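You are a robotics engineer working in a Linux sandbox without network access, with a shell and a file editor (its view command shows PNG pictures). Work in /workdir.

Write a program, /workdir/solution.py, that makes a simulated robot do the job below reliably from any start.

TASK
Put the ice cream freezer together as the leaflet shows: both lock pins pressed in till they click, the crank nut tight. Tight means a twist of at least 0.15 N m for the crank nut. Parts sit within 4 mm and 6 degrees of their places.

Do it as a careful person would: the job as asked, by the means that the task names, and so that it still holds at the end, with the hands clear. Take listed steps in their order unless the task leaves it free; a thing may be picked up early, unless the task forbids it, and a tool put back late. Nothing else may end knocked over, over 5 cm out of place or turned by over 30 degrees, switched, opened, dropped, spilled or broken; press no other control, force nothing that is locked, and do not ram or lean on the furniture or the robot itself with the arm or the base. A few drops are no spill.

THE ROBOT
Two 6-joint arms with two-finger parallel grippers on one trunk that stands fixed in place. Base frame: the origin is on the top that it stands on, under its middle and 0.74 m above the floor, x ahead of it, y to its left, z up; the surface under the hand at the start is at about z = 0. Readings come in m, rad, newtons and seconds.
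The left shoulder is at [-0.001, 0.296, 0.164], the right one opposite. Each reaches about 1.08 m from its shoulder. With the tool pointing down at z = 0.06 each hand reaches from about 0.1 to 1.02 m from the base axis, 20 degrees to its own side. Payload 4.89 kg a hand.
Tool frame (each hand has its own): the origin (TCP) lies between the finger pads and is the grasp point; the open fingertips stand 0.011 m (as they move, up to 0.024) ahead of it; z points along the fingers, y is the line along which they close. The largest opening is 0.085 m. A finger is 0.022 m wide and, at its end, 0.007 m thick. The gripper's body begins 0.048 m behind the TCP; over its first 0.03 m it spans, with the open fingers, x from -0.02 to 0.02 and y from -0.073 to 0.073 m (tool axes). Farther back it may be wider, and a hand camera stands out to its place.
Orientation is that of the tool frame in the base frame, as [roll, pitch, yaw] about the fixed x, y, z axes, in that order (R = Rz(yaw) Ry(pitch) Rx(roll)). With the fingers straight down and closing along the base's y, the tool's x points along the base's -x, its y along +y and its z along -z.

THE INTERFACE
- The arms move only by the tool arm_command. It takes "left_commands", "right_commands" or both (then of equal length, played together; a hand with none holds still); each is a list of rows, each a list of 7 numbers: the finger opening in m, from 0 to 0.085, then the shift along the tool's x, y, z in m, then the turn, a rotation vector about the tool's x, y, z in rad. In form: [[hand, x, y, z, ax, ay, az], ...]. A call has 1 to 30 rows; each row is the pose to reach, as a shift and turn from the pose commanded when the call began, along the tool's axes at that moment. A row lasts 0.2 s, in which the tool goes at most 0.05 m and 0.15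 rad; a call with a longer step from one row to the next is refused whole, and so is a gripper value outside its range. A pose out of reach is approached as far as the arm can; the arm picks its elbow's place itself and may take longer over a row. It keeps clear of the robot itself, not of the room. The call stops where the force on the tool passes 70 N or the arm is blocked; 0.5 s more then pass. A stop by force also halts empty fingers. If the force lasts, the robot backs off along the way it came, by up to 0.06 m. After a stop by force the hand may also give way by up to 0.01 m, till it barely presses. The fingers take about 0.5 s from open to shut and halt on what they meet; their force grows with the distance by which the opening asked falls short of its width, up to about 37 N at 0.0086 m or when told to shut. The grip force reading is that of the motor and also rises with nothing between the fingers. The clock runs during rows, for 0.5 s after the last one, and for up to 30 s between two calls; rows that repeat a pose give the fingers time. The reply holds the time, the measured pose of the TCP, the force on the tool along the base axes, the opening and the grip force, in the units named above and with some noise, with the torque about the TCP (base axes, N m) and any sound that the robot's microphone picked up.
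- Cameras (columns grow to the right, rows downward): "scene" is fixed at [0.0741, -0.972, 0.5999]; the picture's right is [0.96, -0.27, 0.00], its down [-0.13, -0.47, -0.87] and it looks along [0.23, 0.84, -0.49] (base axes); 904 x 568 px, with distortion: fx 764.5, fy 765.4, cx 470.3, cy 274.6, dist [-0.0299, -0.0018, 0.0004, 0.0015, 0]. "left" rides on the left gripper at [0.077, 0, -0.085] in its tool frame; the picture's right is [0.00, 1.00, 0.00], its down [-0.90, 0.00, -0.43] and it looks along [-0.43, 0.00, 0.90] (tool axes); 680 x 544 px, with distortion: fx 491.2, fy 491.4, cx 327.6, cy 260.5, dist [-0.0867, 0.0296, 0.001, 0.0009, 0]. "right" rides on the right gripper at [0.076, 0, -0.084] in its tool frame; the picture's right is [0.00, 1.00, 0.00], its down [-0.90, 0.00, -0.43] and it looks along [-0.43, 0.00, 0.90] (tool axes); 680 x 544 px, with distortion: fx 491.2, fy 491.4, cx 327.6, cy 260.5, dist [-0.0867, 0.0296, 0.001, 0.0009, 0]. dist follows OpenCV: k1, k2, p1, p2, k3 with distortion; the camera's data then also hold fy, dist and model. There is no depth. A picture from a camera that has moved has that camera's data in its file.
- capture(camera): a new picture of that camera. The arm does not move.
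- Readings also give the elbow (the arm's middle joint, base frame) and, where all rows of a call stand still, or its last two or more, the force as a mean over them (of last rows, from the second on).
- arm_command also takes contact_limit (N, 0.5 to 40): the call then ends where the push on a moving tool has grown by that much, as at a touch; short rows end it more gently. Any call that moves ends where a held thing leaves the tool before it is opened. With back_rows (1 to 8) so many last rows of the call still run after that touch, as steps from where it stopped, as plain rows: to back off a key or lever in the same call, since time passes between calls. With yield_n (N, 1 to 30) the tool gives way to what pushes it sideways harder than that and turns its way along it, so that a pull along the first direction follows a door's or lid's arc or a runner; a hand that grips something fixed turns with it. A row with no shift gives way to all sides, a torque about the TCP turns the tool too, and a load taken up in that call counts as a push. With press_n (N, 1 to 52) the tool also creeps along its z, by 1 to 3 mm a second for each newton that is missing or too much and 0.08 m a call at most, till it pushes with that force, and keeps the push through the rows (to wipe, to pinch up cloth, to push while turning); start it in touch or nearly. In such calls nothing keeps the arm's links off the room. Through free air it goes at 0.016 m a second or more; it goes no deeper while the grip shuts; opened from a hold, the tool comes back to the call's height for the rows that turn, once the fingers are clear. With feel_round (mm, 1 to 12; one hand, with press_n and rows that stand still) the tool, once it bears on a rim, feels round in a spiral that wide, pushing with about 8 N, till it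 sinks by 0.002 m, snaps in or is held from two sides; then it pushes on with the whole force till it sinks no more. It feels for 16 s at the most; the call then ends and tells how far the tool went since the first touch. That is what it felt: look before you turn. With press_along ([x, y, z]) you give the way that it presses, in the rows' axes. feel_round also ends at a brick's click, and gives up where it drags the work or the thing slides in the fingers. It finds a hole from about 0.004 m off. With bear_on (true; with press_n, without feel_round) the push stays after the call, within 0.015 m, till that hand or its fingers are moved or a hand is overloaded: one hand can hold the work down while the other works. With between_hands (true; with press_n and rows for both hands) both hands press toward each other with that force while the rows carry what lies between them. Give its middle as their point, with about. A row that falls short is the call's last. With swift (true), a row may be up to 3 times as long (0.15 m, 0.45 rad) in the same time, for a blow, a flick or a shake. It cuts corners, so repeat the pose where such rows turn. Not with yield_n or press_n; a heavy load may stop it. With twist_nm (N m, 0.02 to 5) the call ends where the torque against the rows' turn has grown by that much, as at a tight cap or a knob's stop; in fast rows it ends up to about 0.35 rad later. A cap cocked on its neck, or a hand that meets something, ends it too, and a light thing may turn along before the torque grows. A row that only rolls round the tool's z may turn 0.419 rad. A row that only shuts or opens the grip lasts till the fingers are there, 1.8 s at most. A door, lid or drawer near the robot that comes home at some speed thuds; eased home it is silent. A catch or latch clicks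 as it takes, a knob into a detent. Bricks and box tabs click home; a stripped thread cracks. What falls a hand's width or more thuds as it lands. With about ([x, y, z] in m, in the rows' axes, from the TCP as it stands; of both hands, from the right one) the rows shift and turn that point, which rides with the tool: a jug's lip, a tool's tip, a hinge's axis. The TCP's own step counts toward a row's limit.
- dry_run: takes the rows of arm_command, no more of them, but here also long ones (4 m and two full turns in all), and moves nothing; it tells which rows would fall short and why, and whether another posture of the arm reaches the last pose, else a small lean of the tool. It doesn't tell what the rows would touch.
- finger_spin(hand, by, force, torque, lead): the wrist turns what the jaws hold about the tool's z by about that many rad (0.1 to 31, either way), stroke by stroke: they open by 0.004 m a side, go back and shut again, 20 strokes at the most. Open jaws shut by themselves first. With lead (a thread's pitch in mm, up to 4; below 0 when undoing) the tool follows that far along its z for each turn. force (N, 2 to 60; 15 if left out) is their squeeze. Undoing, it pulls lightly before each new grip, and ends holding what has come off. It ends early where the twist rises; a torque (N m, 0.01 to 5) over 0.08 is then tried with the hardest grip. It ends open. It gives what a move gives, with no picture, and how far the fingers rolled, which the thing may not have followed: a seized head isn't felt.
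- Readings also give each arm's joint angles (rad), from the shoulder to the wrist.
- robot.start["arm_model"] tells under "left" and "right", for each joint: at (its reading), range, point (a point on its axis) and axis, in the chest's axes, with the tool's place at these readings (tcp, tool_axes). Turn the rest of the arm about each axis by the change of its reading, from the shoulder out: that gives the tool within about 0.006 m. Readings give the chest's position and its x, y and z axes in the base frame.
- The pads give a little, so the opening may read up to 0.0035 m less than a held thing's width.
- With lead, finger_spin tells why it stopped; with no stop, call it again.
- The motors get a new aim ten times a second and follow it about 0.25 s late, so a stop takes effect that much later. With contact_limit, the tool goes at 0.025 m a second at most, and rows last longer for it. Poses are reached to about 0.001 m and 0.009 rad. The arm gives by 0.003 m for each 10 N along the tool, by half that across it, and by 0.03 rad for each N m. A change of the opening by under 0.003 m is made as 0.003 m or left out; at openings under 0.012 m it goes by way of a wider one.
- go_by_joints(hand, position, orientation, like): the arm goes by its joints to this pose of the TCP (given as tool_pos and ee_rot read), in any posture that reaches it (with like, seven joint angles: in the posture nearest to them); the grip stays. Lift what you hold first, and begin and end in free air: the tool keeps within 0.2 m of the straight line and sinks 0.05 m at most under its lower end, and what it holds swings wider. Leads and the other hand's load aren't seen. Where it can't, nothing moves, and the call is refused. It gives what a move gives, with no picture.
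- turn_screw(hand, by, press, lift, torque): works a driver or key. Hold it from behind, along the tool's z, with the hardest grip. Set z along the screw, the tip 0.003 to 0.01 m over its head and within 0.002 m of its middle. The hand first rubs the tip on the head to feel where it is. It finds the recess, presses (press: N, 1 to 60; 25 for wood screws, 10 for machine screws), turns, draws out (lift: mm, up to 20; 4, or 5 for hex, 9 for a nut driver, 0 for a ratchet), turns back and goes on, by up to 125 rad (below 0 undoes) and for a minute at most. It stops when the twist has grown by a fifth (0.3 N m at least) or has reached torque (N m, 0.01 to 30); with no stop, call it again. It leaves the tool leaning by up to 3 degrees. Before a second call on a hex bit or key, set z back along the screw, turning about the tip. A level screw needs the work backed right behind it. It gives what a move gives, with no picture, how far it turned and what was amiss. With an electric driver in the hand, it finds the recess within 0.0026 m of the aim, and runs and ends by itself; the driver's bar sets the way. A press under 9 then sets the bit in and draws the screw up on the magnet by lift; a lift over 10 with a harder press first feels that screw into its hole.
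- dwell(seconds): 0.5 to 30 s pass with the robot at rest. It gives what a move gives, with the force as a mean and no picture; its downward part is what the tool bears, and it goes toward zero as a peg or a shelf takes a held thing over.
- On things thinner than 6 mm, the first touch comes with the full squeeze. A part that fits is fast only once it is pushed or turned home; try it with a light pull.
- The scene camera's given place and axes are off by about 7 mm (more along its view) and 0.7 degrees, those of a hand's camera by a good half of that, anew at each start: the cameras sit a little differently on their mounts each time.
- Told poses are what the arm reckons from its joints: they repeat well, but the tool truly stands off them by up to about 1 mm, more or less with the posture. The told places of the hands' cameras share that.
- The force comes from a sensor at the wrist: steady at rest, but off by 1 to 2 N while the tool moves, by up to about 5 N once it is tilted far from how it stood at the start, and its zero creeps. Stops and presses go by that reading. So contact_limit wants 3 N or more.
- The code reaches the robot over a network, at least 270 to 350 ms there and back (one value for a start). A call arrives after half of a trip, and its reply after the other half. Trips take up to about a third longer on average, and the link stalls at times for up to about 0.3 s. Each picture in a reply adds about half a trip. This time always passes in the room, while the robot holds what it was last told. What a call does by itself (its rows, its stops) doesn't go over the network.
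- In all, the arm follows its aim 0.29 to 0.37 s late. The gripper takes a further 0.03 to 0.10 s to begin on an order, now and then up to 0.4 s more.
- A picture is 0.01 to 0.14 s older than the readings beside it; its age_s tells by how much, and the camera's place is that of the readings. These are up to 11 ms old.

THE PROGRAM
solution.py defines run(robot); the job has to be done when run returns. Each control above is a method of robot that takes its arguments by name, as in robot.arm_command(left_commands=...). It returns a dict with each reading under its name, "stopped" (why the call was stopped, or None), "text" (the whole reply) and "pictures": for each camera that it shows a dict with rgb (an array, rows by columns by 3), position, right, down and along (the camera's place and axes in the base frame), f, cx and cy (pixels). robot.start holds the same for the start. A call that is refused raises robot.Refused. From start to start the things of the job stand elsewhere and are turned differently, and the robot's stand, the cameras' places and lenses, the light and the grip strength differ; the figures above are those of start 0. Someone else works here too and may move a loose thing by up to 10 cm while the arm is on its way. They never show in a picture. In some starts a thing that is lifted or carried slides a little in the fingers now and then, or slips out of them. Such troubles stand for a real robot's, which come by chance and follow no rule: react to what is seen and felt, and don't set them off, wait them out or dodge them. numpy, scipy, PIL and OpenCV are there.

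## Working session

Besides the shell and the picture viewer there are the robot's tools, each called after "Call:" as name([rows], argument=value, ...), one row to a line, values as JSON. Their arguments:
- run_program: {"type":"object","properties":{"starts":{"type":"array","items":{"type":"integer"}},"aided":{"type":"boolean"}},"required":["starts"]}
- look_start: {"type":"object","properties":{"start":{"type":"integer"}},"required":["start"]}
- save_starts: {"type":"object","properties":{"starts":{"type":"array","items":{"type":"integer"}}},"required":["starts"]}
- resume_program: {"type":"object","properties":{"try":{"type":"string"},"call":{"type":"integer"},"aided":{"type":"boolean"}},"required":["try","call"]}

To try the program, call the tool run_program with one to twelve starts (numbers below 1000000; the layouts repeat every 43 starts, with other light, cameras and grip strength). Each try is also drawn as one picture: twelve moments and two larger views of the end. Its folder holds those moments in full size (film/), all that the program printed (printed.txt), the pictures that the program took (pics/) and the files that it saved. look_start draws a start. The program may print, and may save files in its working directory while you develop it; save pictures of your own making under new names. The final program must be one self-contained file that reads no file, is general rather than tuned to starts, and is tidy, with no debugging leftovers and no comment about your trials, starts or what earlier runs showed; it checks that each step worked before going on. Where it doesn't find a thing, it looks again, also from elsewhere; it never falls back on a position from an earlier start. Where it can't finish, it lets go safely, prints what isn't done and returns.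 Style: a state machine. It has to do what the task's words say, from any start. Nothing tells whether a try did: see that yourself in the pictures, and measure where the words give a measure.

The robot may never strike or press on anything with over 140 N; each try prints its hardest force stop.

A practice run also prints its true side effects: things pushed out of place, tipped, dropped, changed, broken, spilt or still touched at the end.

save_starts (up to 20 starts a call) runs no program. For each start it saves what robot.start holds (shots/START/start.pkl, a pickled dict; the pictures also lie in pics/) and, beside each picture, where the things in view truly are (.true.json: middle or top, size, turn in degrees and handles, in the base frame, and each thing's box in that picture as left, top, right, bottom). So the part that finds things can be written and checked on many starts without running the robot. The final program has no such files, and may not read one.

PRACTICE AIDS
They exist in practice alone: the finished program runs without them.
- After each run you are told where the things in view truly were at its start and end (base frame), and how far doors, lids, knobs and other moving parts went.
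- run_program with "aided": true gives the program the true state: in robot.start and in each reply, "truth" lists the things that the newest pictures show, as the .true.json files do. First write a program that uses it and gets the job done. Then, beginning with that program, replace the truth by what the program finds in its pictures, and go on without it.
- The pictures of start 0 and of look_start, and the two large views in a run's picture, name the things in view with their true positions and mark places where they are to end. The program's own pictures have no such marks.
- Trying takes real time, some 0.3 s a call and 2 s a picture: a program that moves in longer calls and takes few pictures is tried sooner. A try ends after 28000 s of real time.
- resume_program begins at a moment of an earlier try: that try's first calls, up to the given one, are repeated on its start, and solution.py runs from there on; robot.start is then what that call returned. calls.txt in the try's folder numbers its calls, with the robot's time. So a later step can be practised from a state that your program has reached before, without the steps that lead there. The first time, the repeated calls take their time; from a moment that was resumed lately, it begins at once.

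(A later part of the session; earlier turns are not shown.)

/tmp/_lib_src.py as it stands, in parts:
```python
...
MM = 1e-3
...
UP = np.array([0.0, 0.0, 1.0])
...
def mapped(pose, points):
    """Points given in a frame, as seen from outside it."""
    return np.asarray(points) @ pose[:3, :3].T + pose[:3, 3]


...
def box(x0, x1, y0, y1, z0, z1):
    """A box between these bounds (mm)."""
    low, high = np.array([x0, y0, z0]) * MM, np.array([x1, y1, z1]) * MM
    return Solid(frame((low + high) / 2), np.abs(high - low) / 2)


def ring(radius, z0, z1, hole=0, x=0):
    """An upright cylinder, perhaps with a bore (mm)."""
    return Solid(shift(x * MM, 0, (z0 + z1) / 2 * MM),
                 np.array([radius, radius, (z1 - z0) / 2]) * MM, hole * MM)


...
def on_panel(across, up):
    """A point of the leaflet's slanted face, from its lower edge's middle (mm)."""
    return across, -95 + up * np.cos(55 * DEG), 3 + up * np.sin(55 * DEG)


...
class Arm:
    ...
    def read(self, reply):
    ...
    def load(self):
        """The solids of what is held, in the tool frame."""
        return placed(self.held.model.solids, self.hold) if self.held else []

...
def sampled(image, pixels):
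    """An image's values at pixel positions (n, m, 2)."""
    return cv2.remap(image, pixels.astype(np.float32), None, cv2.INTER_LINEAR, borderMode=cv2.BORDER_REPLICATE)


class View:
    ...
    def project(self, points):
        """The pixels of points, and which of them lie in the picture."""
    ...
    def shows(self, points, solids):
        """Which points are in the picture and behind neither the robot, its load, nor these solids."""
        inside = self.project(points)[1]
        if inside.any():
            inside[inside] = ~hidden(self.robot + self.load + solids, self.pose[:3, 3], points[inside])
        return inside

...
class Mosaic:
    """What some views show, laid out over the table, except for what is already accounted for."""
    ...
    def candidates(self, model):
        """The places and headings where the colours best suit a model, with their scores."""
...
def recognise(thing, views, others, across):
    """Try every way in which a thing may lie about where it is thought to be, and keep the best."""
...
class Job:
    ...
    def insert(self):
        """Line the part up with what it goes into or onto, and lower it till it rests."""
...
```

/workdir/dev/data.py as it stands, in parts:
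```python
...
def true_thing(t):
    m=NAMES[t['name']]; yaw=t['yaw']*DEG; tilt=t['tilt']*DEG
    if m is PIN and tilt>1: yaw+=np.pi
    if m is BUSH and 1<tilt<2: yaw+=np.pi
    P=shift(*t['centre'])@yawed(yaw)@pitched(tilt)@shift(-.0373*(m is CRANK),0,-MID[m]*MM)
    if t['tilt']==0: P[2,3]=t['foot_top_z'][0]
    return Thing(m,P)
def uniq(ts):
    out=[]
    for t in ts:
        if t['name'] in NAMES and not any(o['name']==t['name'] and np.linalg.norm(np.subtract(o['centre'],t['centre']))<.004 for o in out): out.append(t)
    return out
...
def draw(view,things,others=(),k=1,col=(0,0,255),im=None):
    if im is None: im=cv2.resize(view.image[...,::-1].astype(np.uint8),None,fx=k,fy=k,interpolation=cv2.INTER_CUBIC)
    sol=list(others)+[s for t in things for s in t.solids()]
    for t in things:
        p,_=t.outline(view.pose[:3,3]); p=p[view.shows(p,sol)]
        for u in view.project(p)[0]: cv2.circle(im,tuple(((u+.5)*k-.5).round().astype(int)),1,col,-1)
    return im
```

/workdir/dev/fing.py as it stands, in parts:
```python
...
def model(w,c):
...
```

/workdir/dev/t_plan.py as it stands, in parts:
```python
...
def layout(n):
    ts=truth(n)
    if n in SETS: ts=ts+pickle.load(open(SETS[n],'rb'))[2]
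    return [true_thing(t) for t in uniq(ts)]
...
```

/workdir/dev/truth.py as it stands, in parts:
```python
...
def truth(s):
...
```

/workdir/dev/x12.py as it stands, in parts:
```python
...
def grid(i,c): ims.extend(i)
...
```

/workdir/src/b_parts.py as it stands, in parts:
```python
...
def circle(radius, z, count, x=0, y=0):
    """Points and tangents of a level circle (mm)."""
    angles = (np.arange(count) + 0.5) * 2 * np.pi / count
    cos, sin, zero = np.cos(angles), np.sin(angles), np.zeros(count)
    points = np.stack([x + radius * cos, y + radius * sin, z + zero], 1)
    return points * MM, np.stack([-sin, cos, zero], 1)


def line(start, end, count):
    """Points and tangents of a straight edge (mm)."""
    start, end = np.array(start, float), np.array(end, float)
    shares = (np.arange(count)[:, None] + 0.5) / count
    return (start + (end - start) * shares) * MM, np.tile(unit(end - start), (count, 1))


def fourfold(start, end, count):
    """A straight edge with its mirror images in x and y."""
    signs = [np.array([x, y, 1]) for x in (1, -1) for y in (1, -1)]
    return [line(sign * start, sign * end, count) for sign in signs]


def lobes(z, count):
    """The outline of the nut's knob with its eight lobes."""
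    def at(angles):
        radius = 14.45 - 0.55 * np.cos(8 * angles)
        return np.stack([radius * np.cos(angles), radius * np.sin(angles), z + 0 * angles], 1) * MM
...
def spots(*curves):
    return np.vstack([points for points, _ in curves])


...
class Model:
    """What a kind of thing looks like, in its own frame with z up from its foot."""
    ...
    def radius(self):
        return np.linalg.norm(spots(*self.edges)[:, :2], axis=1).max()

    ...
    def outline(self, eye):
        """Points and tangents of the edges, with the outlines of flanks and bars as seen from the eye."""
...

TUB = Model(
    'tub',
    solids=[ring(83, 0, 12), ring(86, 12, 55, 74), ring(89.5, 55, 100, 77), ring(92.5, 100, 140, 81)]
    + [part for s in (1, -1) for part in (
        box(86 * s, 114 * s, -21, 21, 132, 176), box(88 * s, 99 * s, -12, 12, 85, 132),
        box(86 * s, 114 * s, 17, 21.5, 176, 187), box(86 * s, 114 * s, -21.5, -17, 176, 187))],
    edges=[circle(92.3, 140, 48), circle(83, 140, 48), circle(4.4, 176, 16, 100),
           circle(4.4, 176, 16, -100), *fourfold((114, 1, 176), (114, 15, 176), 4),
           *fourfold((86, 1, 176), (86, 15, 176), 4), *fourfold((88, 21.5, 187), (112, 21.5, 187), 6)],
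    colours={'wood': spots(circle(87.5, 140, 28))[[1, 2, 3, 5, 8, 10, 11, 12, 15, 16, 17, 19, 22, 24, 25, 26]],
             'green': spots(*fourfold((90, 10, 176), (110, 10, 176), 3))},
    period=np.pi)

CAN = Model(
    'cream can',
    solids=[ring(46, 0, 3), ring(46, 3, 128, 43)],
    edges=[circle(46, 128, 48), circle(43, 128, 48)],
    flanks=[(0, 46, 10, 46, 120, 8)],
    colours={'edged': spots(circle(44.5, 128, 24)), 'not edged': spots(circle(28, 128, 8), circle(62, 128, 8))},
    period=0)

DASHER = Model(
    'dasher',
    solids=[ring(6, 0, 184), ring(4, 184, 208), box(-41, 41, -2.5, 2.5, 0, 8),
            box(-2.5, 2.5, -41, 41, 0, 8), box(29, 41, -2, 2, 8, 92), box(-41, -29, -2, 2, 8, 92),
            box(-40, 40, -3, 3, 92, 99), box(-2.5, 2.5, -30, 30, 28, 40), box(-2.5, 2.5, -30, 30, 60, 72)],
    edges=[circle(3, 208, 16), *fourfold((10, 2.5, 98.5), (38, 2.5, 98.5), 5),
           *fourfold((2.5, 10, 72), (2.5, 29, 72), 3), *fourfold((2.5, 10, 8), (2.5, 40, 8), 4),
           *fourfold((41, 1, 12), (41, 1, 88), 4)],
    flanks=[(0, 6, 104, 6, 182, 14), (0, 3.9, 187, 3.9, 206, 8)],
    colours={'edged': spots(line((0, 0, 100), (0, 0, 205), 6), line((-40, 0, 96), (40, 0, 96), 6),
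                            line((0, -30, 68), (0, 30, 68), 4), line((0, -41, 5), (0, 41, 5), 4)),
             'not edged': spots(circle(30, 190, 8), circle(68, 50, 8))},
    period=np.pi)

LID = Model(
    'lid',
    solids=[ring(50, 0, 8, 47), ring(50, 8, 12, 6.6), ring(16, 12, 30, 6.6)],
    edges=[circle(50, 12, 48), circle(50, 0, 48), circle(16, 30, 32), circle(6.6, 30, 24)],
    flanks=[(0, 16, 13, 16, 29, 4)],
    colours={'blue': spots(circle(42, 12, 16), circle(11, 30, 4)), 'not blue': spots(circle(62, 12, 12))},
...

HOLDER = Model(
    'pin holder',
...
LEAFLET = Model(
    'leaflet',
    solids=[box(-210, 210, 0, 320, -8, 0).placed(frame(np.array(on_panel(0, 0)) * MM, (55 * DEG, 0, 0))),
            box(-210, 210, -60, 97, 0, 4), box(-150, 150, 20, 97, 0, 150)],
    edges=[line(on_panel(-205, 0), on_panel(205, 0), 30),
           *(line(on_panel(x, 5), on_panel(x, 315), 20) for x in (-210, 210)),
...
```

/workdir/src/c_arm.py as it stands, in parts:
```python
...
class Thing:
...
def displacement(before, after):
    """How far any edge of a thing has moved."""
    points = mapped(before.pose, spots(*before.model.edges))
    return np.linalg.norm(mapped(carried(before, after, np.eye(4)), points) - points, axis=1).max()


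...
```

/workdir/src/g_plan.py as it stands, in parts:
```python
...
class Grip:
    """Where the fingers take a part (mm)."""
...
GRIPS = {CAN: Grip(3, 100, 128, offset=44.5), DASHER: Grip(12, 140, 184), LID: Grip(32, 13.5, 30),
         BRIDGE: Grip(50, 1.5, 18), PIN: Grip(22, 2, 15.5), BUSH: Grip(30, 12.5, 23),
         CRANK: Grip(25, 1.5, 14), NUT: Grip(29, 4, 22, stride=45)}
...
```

View /workdir/dev/v3.png

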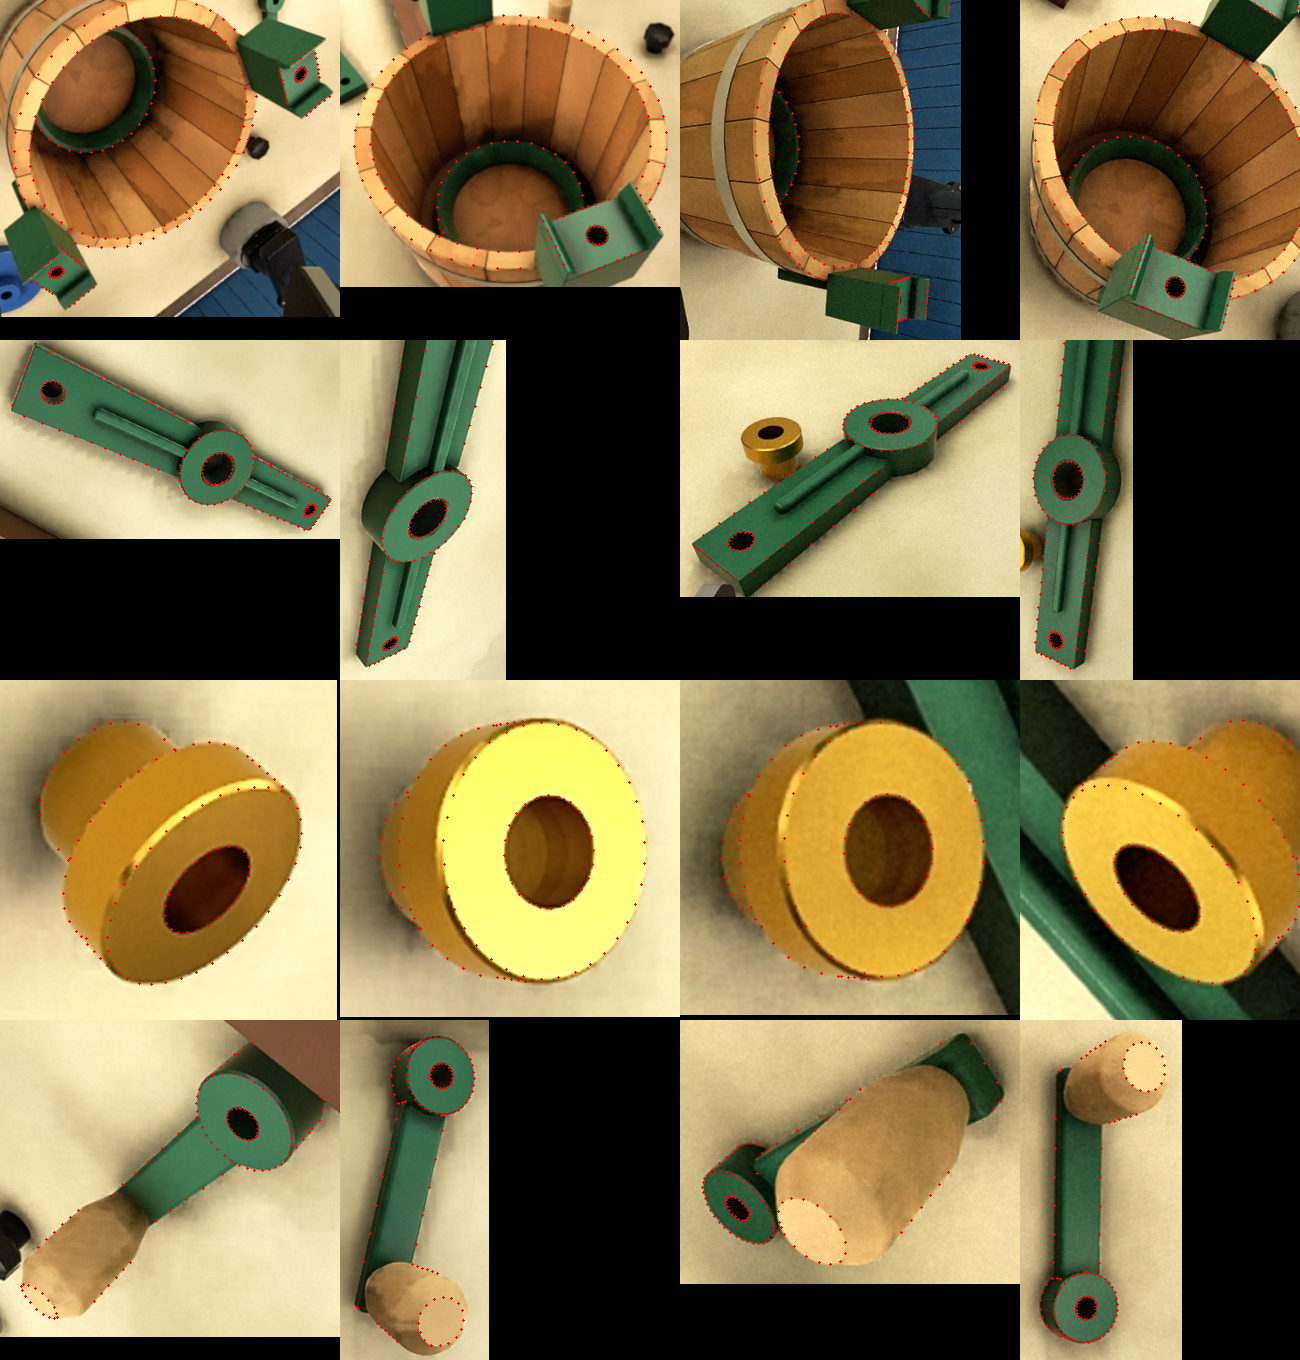

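```bash
cd /workdir && python - <<'EOF'
p='src/b_parts.py'; s=open(p).read()
a=s.index("TUB = Model("); b=s.index("HOLDER = Model(")
s=s[:a]+'''TUB = Model(
    'tub',
    solids=[ring(83, 0, 16), ring(86, 16, 55, 74), ring(90, 55, 100, 78), ring(93.2, 100, 134.8, 82)]
    + [part for s in (1, -1) for part in (
        box(86 * s, 113.8 * s, -21, 21, 132, 175.7), box(88 * s, 99 * s, -12, 12, 85, 132),
        box(86 * s, 114 * s, 17, 21.7, 176, 186.4), box(86 * s, 114 * s, -21.7, -17, 176, 186.4))],
    edges=[circle(93.2, 134.8, 48), circle(83.7, 134.8, 48), circle(4.5, 175.7, 16, 100),
           circle(4.5, 175.7, 16, -100), *fourfold((113.8, 1, 175.7), (113.8, 15, 175.7), 4),
           *fourfold((86, 1, 175.7), (86, 15, 175.7), 4), *fourfold((88, 21.7, 186.4), (112, 21.7, 186.4), 6)],
    colours={'wood': spots(circle(88.5, 135, 28))[[1, 2, 3, 5, 8, 10, 11, 12, 15, 16, 17, 19, 22, 24, 25, 26]],
             'green': spots(*fourfold((90, 10, 176), (110, 10, 176), 3))},
    period=np.pi)

CAN = Model(
    'cream can',
    solids=[ring(45.9, 0, 4), ring(45.9, 4, 128, 42.7)],
    edges=[circle(45.9, 128, 48), circle(42.7, 128, 48)],
    flanks=[(0, 45.9, 10, 45.9, 120, 8)],
    colours={'edged': spots(circle(44.5, 128, 24)), 'not edged': spots(circle(28, 128, 8), circle(62, 128, 8))},
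    period=0)

BLADES = [box(-41, 41, -3.3, 3.3, 0, 9.8), box(-3.3, 3.3, -40.8, 40.8, 0, 9.8),
          box(-1.9, 1.9, -27.7, 27.7, 28.5, 37.5), box(-1.9, 1.9, -27.7, 27.7, 60.5, 69.8),
          box(29, 41, -3.2, 3.2, 9, 91.5), box(-41, -29, -3.2, 3.2, 9, 91.5), box(-39.7, 39.7, -2.6, 2.6, 92.3, 99.7)]

DASHER = Model(
    'dasher',
    solids=[ring(5.9, 0, 184.6), ring(3.9, 184.6, 207.7)] + BLADES,
    edges=[circle(3, 207.7, 16), circle(5.3, 184.6, 12)],
    flanks=[(0, 5.9, 104, 5.9, 182, 14), (0, 3.9, 187, 3.9, 206, 8)],
    bars=BLADES,
    colours={'edged': spots(line((0, 0, 100), (0, 0, 205), 6), line((-40, 0, 96), (40, 0, 96), 6),
                            line((0, -28, 66), (0, 28, 66), 4), line((0, -41, 7), (0, 41, 7), 4)),
             'not edged': spots(circle(30, 190, 8), circle(68, 50, 8))},
    period=np.pi)

LID = Model(
    'lid',
    solids=[ring(49.9, 0, 8, 47), ring(49.9, 8, 12, 6.6), ring(15.7, 12, 29.9, 6.6)],
    edges=[circle(49.9, 12, 48), circle(49.9, 0, 48), circle(15.7, 29.9, 32), circle(6.6, 29.9, 24)],
    flanks=[(0, 15.8, 13, 15.8, 29, 4)],
    colours={'blue': spots(circle(42, 12, 16), circle(11, 30, 4)), 'not blue': spots(circle(62, 12, 12))},
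    period=0)

BRIDGE = Model(
    'bridge',
    solids=[box(20, 114, -16, 16, 0, 11.9), box(-114, -20, -16, 16, 0, 11.9), ring(24.9, 0, 17.4, 10.5),
            box(24, 80, -3, 3, 12, 17), box(-80, -24, -3, 3, 12, 17)],
    edges=[*fourfold((28, 15.9, 11.9), (112, 15.9, 11.9), 10), *fourfold((28, 15.9, 0), (112, 15.9, 0), 6),
           *fourfold((113.9, 1, 11.9), (113.9, 15, 11.9), 4), circle(24.9, 17.4, 32), circle(10.5, 17.4, 24),
           circle(5.2, 11.9, 16, 100), circle(5.2, 11.9, 16, -100)],
    colours={'green': spots(*fourfold((25, 10, 12), (112, 10, 12), 5), circle(19, 18, 8))},
    period=np.pi)

PIN = Model(
    'lock pin',
    solids=[ring(2.1, -25, -21), ring(4, -21, 0), ring(8.9, 0, 2.7), ring(10.9, 2.7, 15.2), ring(7, 15.2, 19.5)],
    edges=[circle(6.4, 19.4, 20), circle(10.9, 15.2, 28), circle(10.9, 2.7, 28), circle(8.9, -0.1, 20),
           circle(2.1, -25.1, 8)],
    flanks=[(0, 10.9, 3.5, 10.9, 14.5, 6), (0, 4, -20, 4, -1, 10), (0, 10.9, 15.2, 6.4, 19.4, 3)],
    colours={'red': spots(circle(6, 5, 4), circle(6, 14, 4))},
    period=0, rests=((90, 11),))

BUSH = Model(
    'bush',
    solids=[ring(9.6, 0, 14.4, 6.4), ring(14.9, 14.4, 23, 6.4)],
    edges=[circle(14.5, 23, 36), circle(6.4, 23, 24), circle(14.9, 14.4, 36), circle(9.1, 0, 24),
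           circle(6.4, 0, 24)],
    flanks=[(0, 14.9, 15, 14.9, 22, 5), (0, 9.6, 2, 9.6, 13.5, 5)],
    colours={'brass': spots(circle(10, 15, 12)), 'not brass': spots(circle(28, 15, 12))},
    period=0, rests=((0, 0), (180, 23), (69, 8.7), (90, 15)))

LEVER = box(10, 85, -7.8, 7.8, 0.3, 8.3)

CRANK = Model(
    'crank',
    solids=[ring(12.6, 0, 14.1, 4.2), LEVER, ring(11.6, 8, 45, x=75), ring(7.5, 45, 52, x=75)],
    edges=[circle(12.6, 14.1, 36), circle(12.6, 0, 24), circle(4.2, 14.1, 20), circle(7, 52, 16, 75)],
    flanks=[(0, 12.6, 1, 12.6, 13, 4), (75, 11.4, 20, 11.8, 42, 4)],
    bars=[LEVER],
    colours={'green': spots(circle(9, 12, 6), line((15, 0, 6), (55, 0, 6), 6)),
             'not green': spots(circle(4, 45, 4, 75), circle(4, 8, 2, -22))})

NUT = Model(
    'crank nut',
    solids=[ring(8.7, 0, 12.9), ring(14.1, 12.9, 22), ring(7, 22, 24)],
    edges=[lobes(22, 64), lobes(12.9, 64), circle(8.7, 0, 20)],
    flanks=[(0, 8.7, 1, 8.7, 10, 3)],
    colours={'dark': spots(circle(8, 17, 8)), 'not dark': spots(circle(26, 17, 12))},
    period=np.pi / 4)

'''+s[b:]
s=s.replace("radius = 14.45 - 0.55 *","radius = 14.4 - 0.52 *")
s=s.replace('''        return np.linalg.norm(spots(*self.edges)[:, :2], axis=1).max()''','''        return np.linalg.norm(self.outline(UP)[0][:, :2], axis=1).max()''')
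open(p,'w').write(s)
p='src/c_arm.py'; s=open(p).read()
s=s.replace("points = mapped(before.pose, spots(*before.model.edges))","points = before.outline(UP)[0]")
open(p,'w').write(s)
p='src/g_plan.py'; s=open(p).read()
s=s.replace("BUSH: Grip(30, 12.5, 23)","BUSH: Grip(30, 12, 25)")
open(p,'w').write(s)
EOF
cat > dev/x13.py <<'EOF'
import sys; sys.path.insert(0,'/workdir/dev')
from shape import *
ims=[]
for n in SETS:
    room,views,tr,ms,_=load(n); mo=Mosaic(views); t=[t for t in tr+layout(n) if t.model is LEAFLET] if False else [true_thing(t) for t in uniq(truth(n)) if t['name']=='leaflet']
    out=[]
    for sc,pose in mo.candidates(LEAFLET)[:4]:
        th=Thing(LEAFLET,pose); m=recognise(th,views,[],5); out.append(f"{sc:.2f}+{m.trust:.2f}/{m.count}@{np.linalg.norm(th.position-t[0].position)*1e3 if t else -1:.0f}")
        if len(out)==1 and n in(0,2): ims.append(draw(views[0],[th]))
    print(n,*out)
grid(ims,2)
EOF
python dev/x13.py
```

```text
0 0.67+0.51/207@2 0.55+0.27/150@162 0.54+0.28/187@94 0.54+0.23/119@111
1 0.78+0.48/227@7 0.55+0.19/250@202 0.54+0.20/344@435 0.53+0.34/160@63
14 0.74+0.43/378@6 0.58+0.25/290@233 0.53+0.19/130@309 0.53+0.20/305@131
17 0.77+0.45/247@4 0.55+0.20/221@419 0.53+0.51/88@906 0.52+0.17/347@287
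19 0.85+0.51/206@1 0.60+0.26/192@207 0.56+0.38/123@98 0.55+0.38/123@98
2 0.79+0.46/292@2 0.57+0.24/232@55 0.56+0.25/122@142 0.56+0.22/191@80
20 0.66+0.53/224@4 0.61+0.20/399@242 0.55+0.20/269@97 0.55+0.25/242@66
23 0.71+0.44/211@2 0.57+0.15/214@298 0.57+0.19/332@161 0.56+0.18/301@228
24 0.76+0.45/226@2 0.58+0.25/115@138 0.55+0.20/129@123 0.55+0.31/211@63
4 0.62+0.53/210@1 0.58+0.26/220@85 0.54+0.21/139@128 0.54+0.22/226@66
6 0.76+0.51/228@2 0.58+0.27/193@120 0.54+0.36/164@67 0.53+0.13/283@632
9 0.72+0.44/227@2 0.57+0.21/114@143 0.55+0.25/199@190 0.55+0.17/123@156
```

View /workdir/dev/v.png

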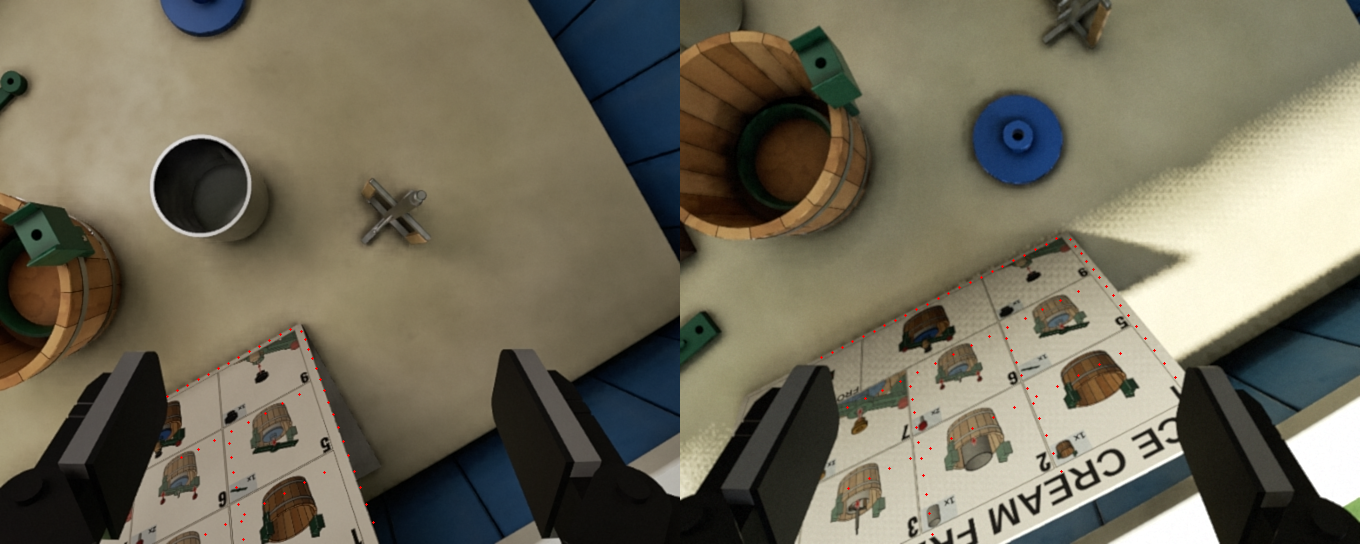

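```bash
cd /workdir && cat > dev/x14.py <<'EOF'
import sys; sys.path.insert(0,'/workdir/dev')
from shape import *
ims=[]
for n in (0,19,4,23):
    room,views,tr,ms,_=load(n); t=[true_thing(t) for t in uniq(truth(n)) if t['name']=='leaflet'][0]
    A,U=np.meshgrid(np.arange(-230,230,.75),np.arange(340,-20,-.75)); P=mapped(t.pose,np.stack(on_panel(A,U),-1)*MM); tot=0; w=1e-3
    for v in views:
        px,ins=v.project(P); ok=v.shows(P.reshape(-1,3),[]).reshape(ins.shape); tot=tot+sampled(v.image,px)*ok[...,None]; w=w+ok[...,None]
    im=(tot/w)[...,::-1].astype(np.uint8).copy()
    for a in range(-200,201,50): cv2.line(im,(int((a+230)/.75),470),(int((a+230)/.75),480),(0,0,255),1)
    for u in range(0,321,50): cv2.line(im,(0,int((340-u)/.75)),(12,int((340-u)/.75)),(0,0,255),1)
    ims.append(im)
grid(ims,2)
EOF
python dev/x14.py
```

```text
(no output)
```

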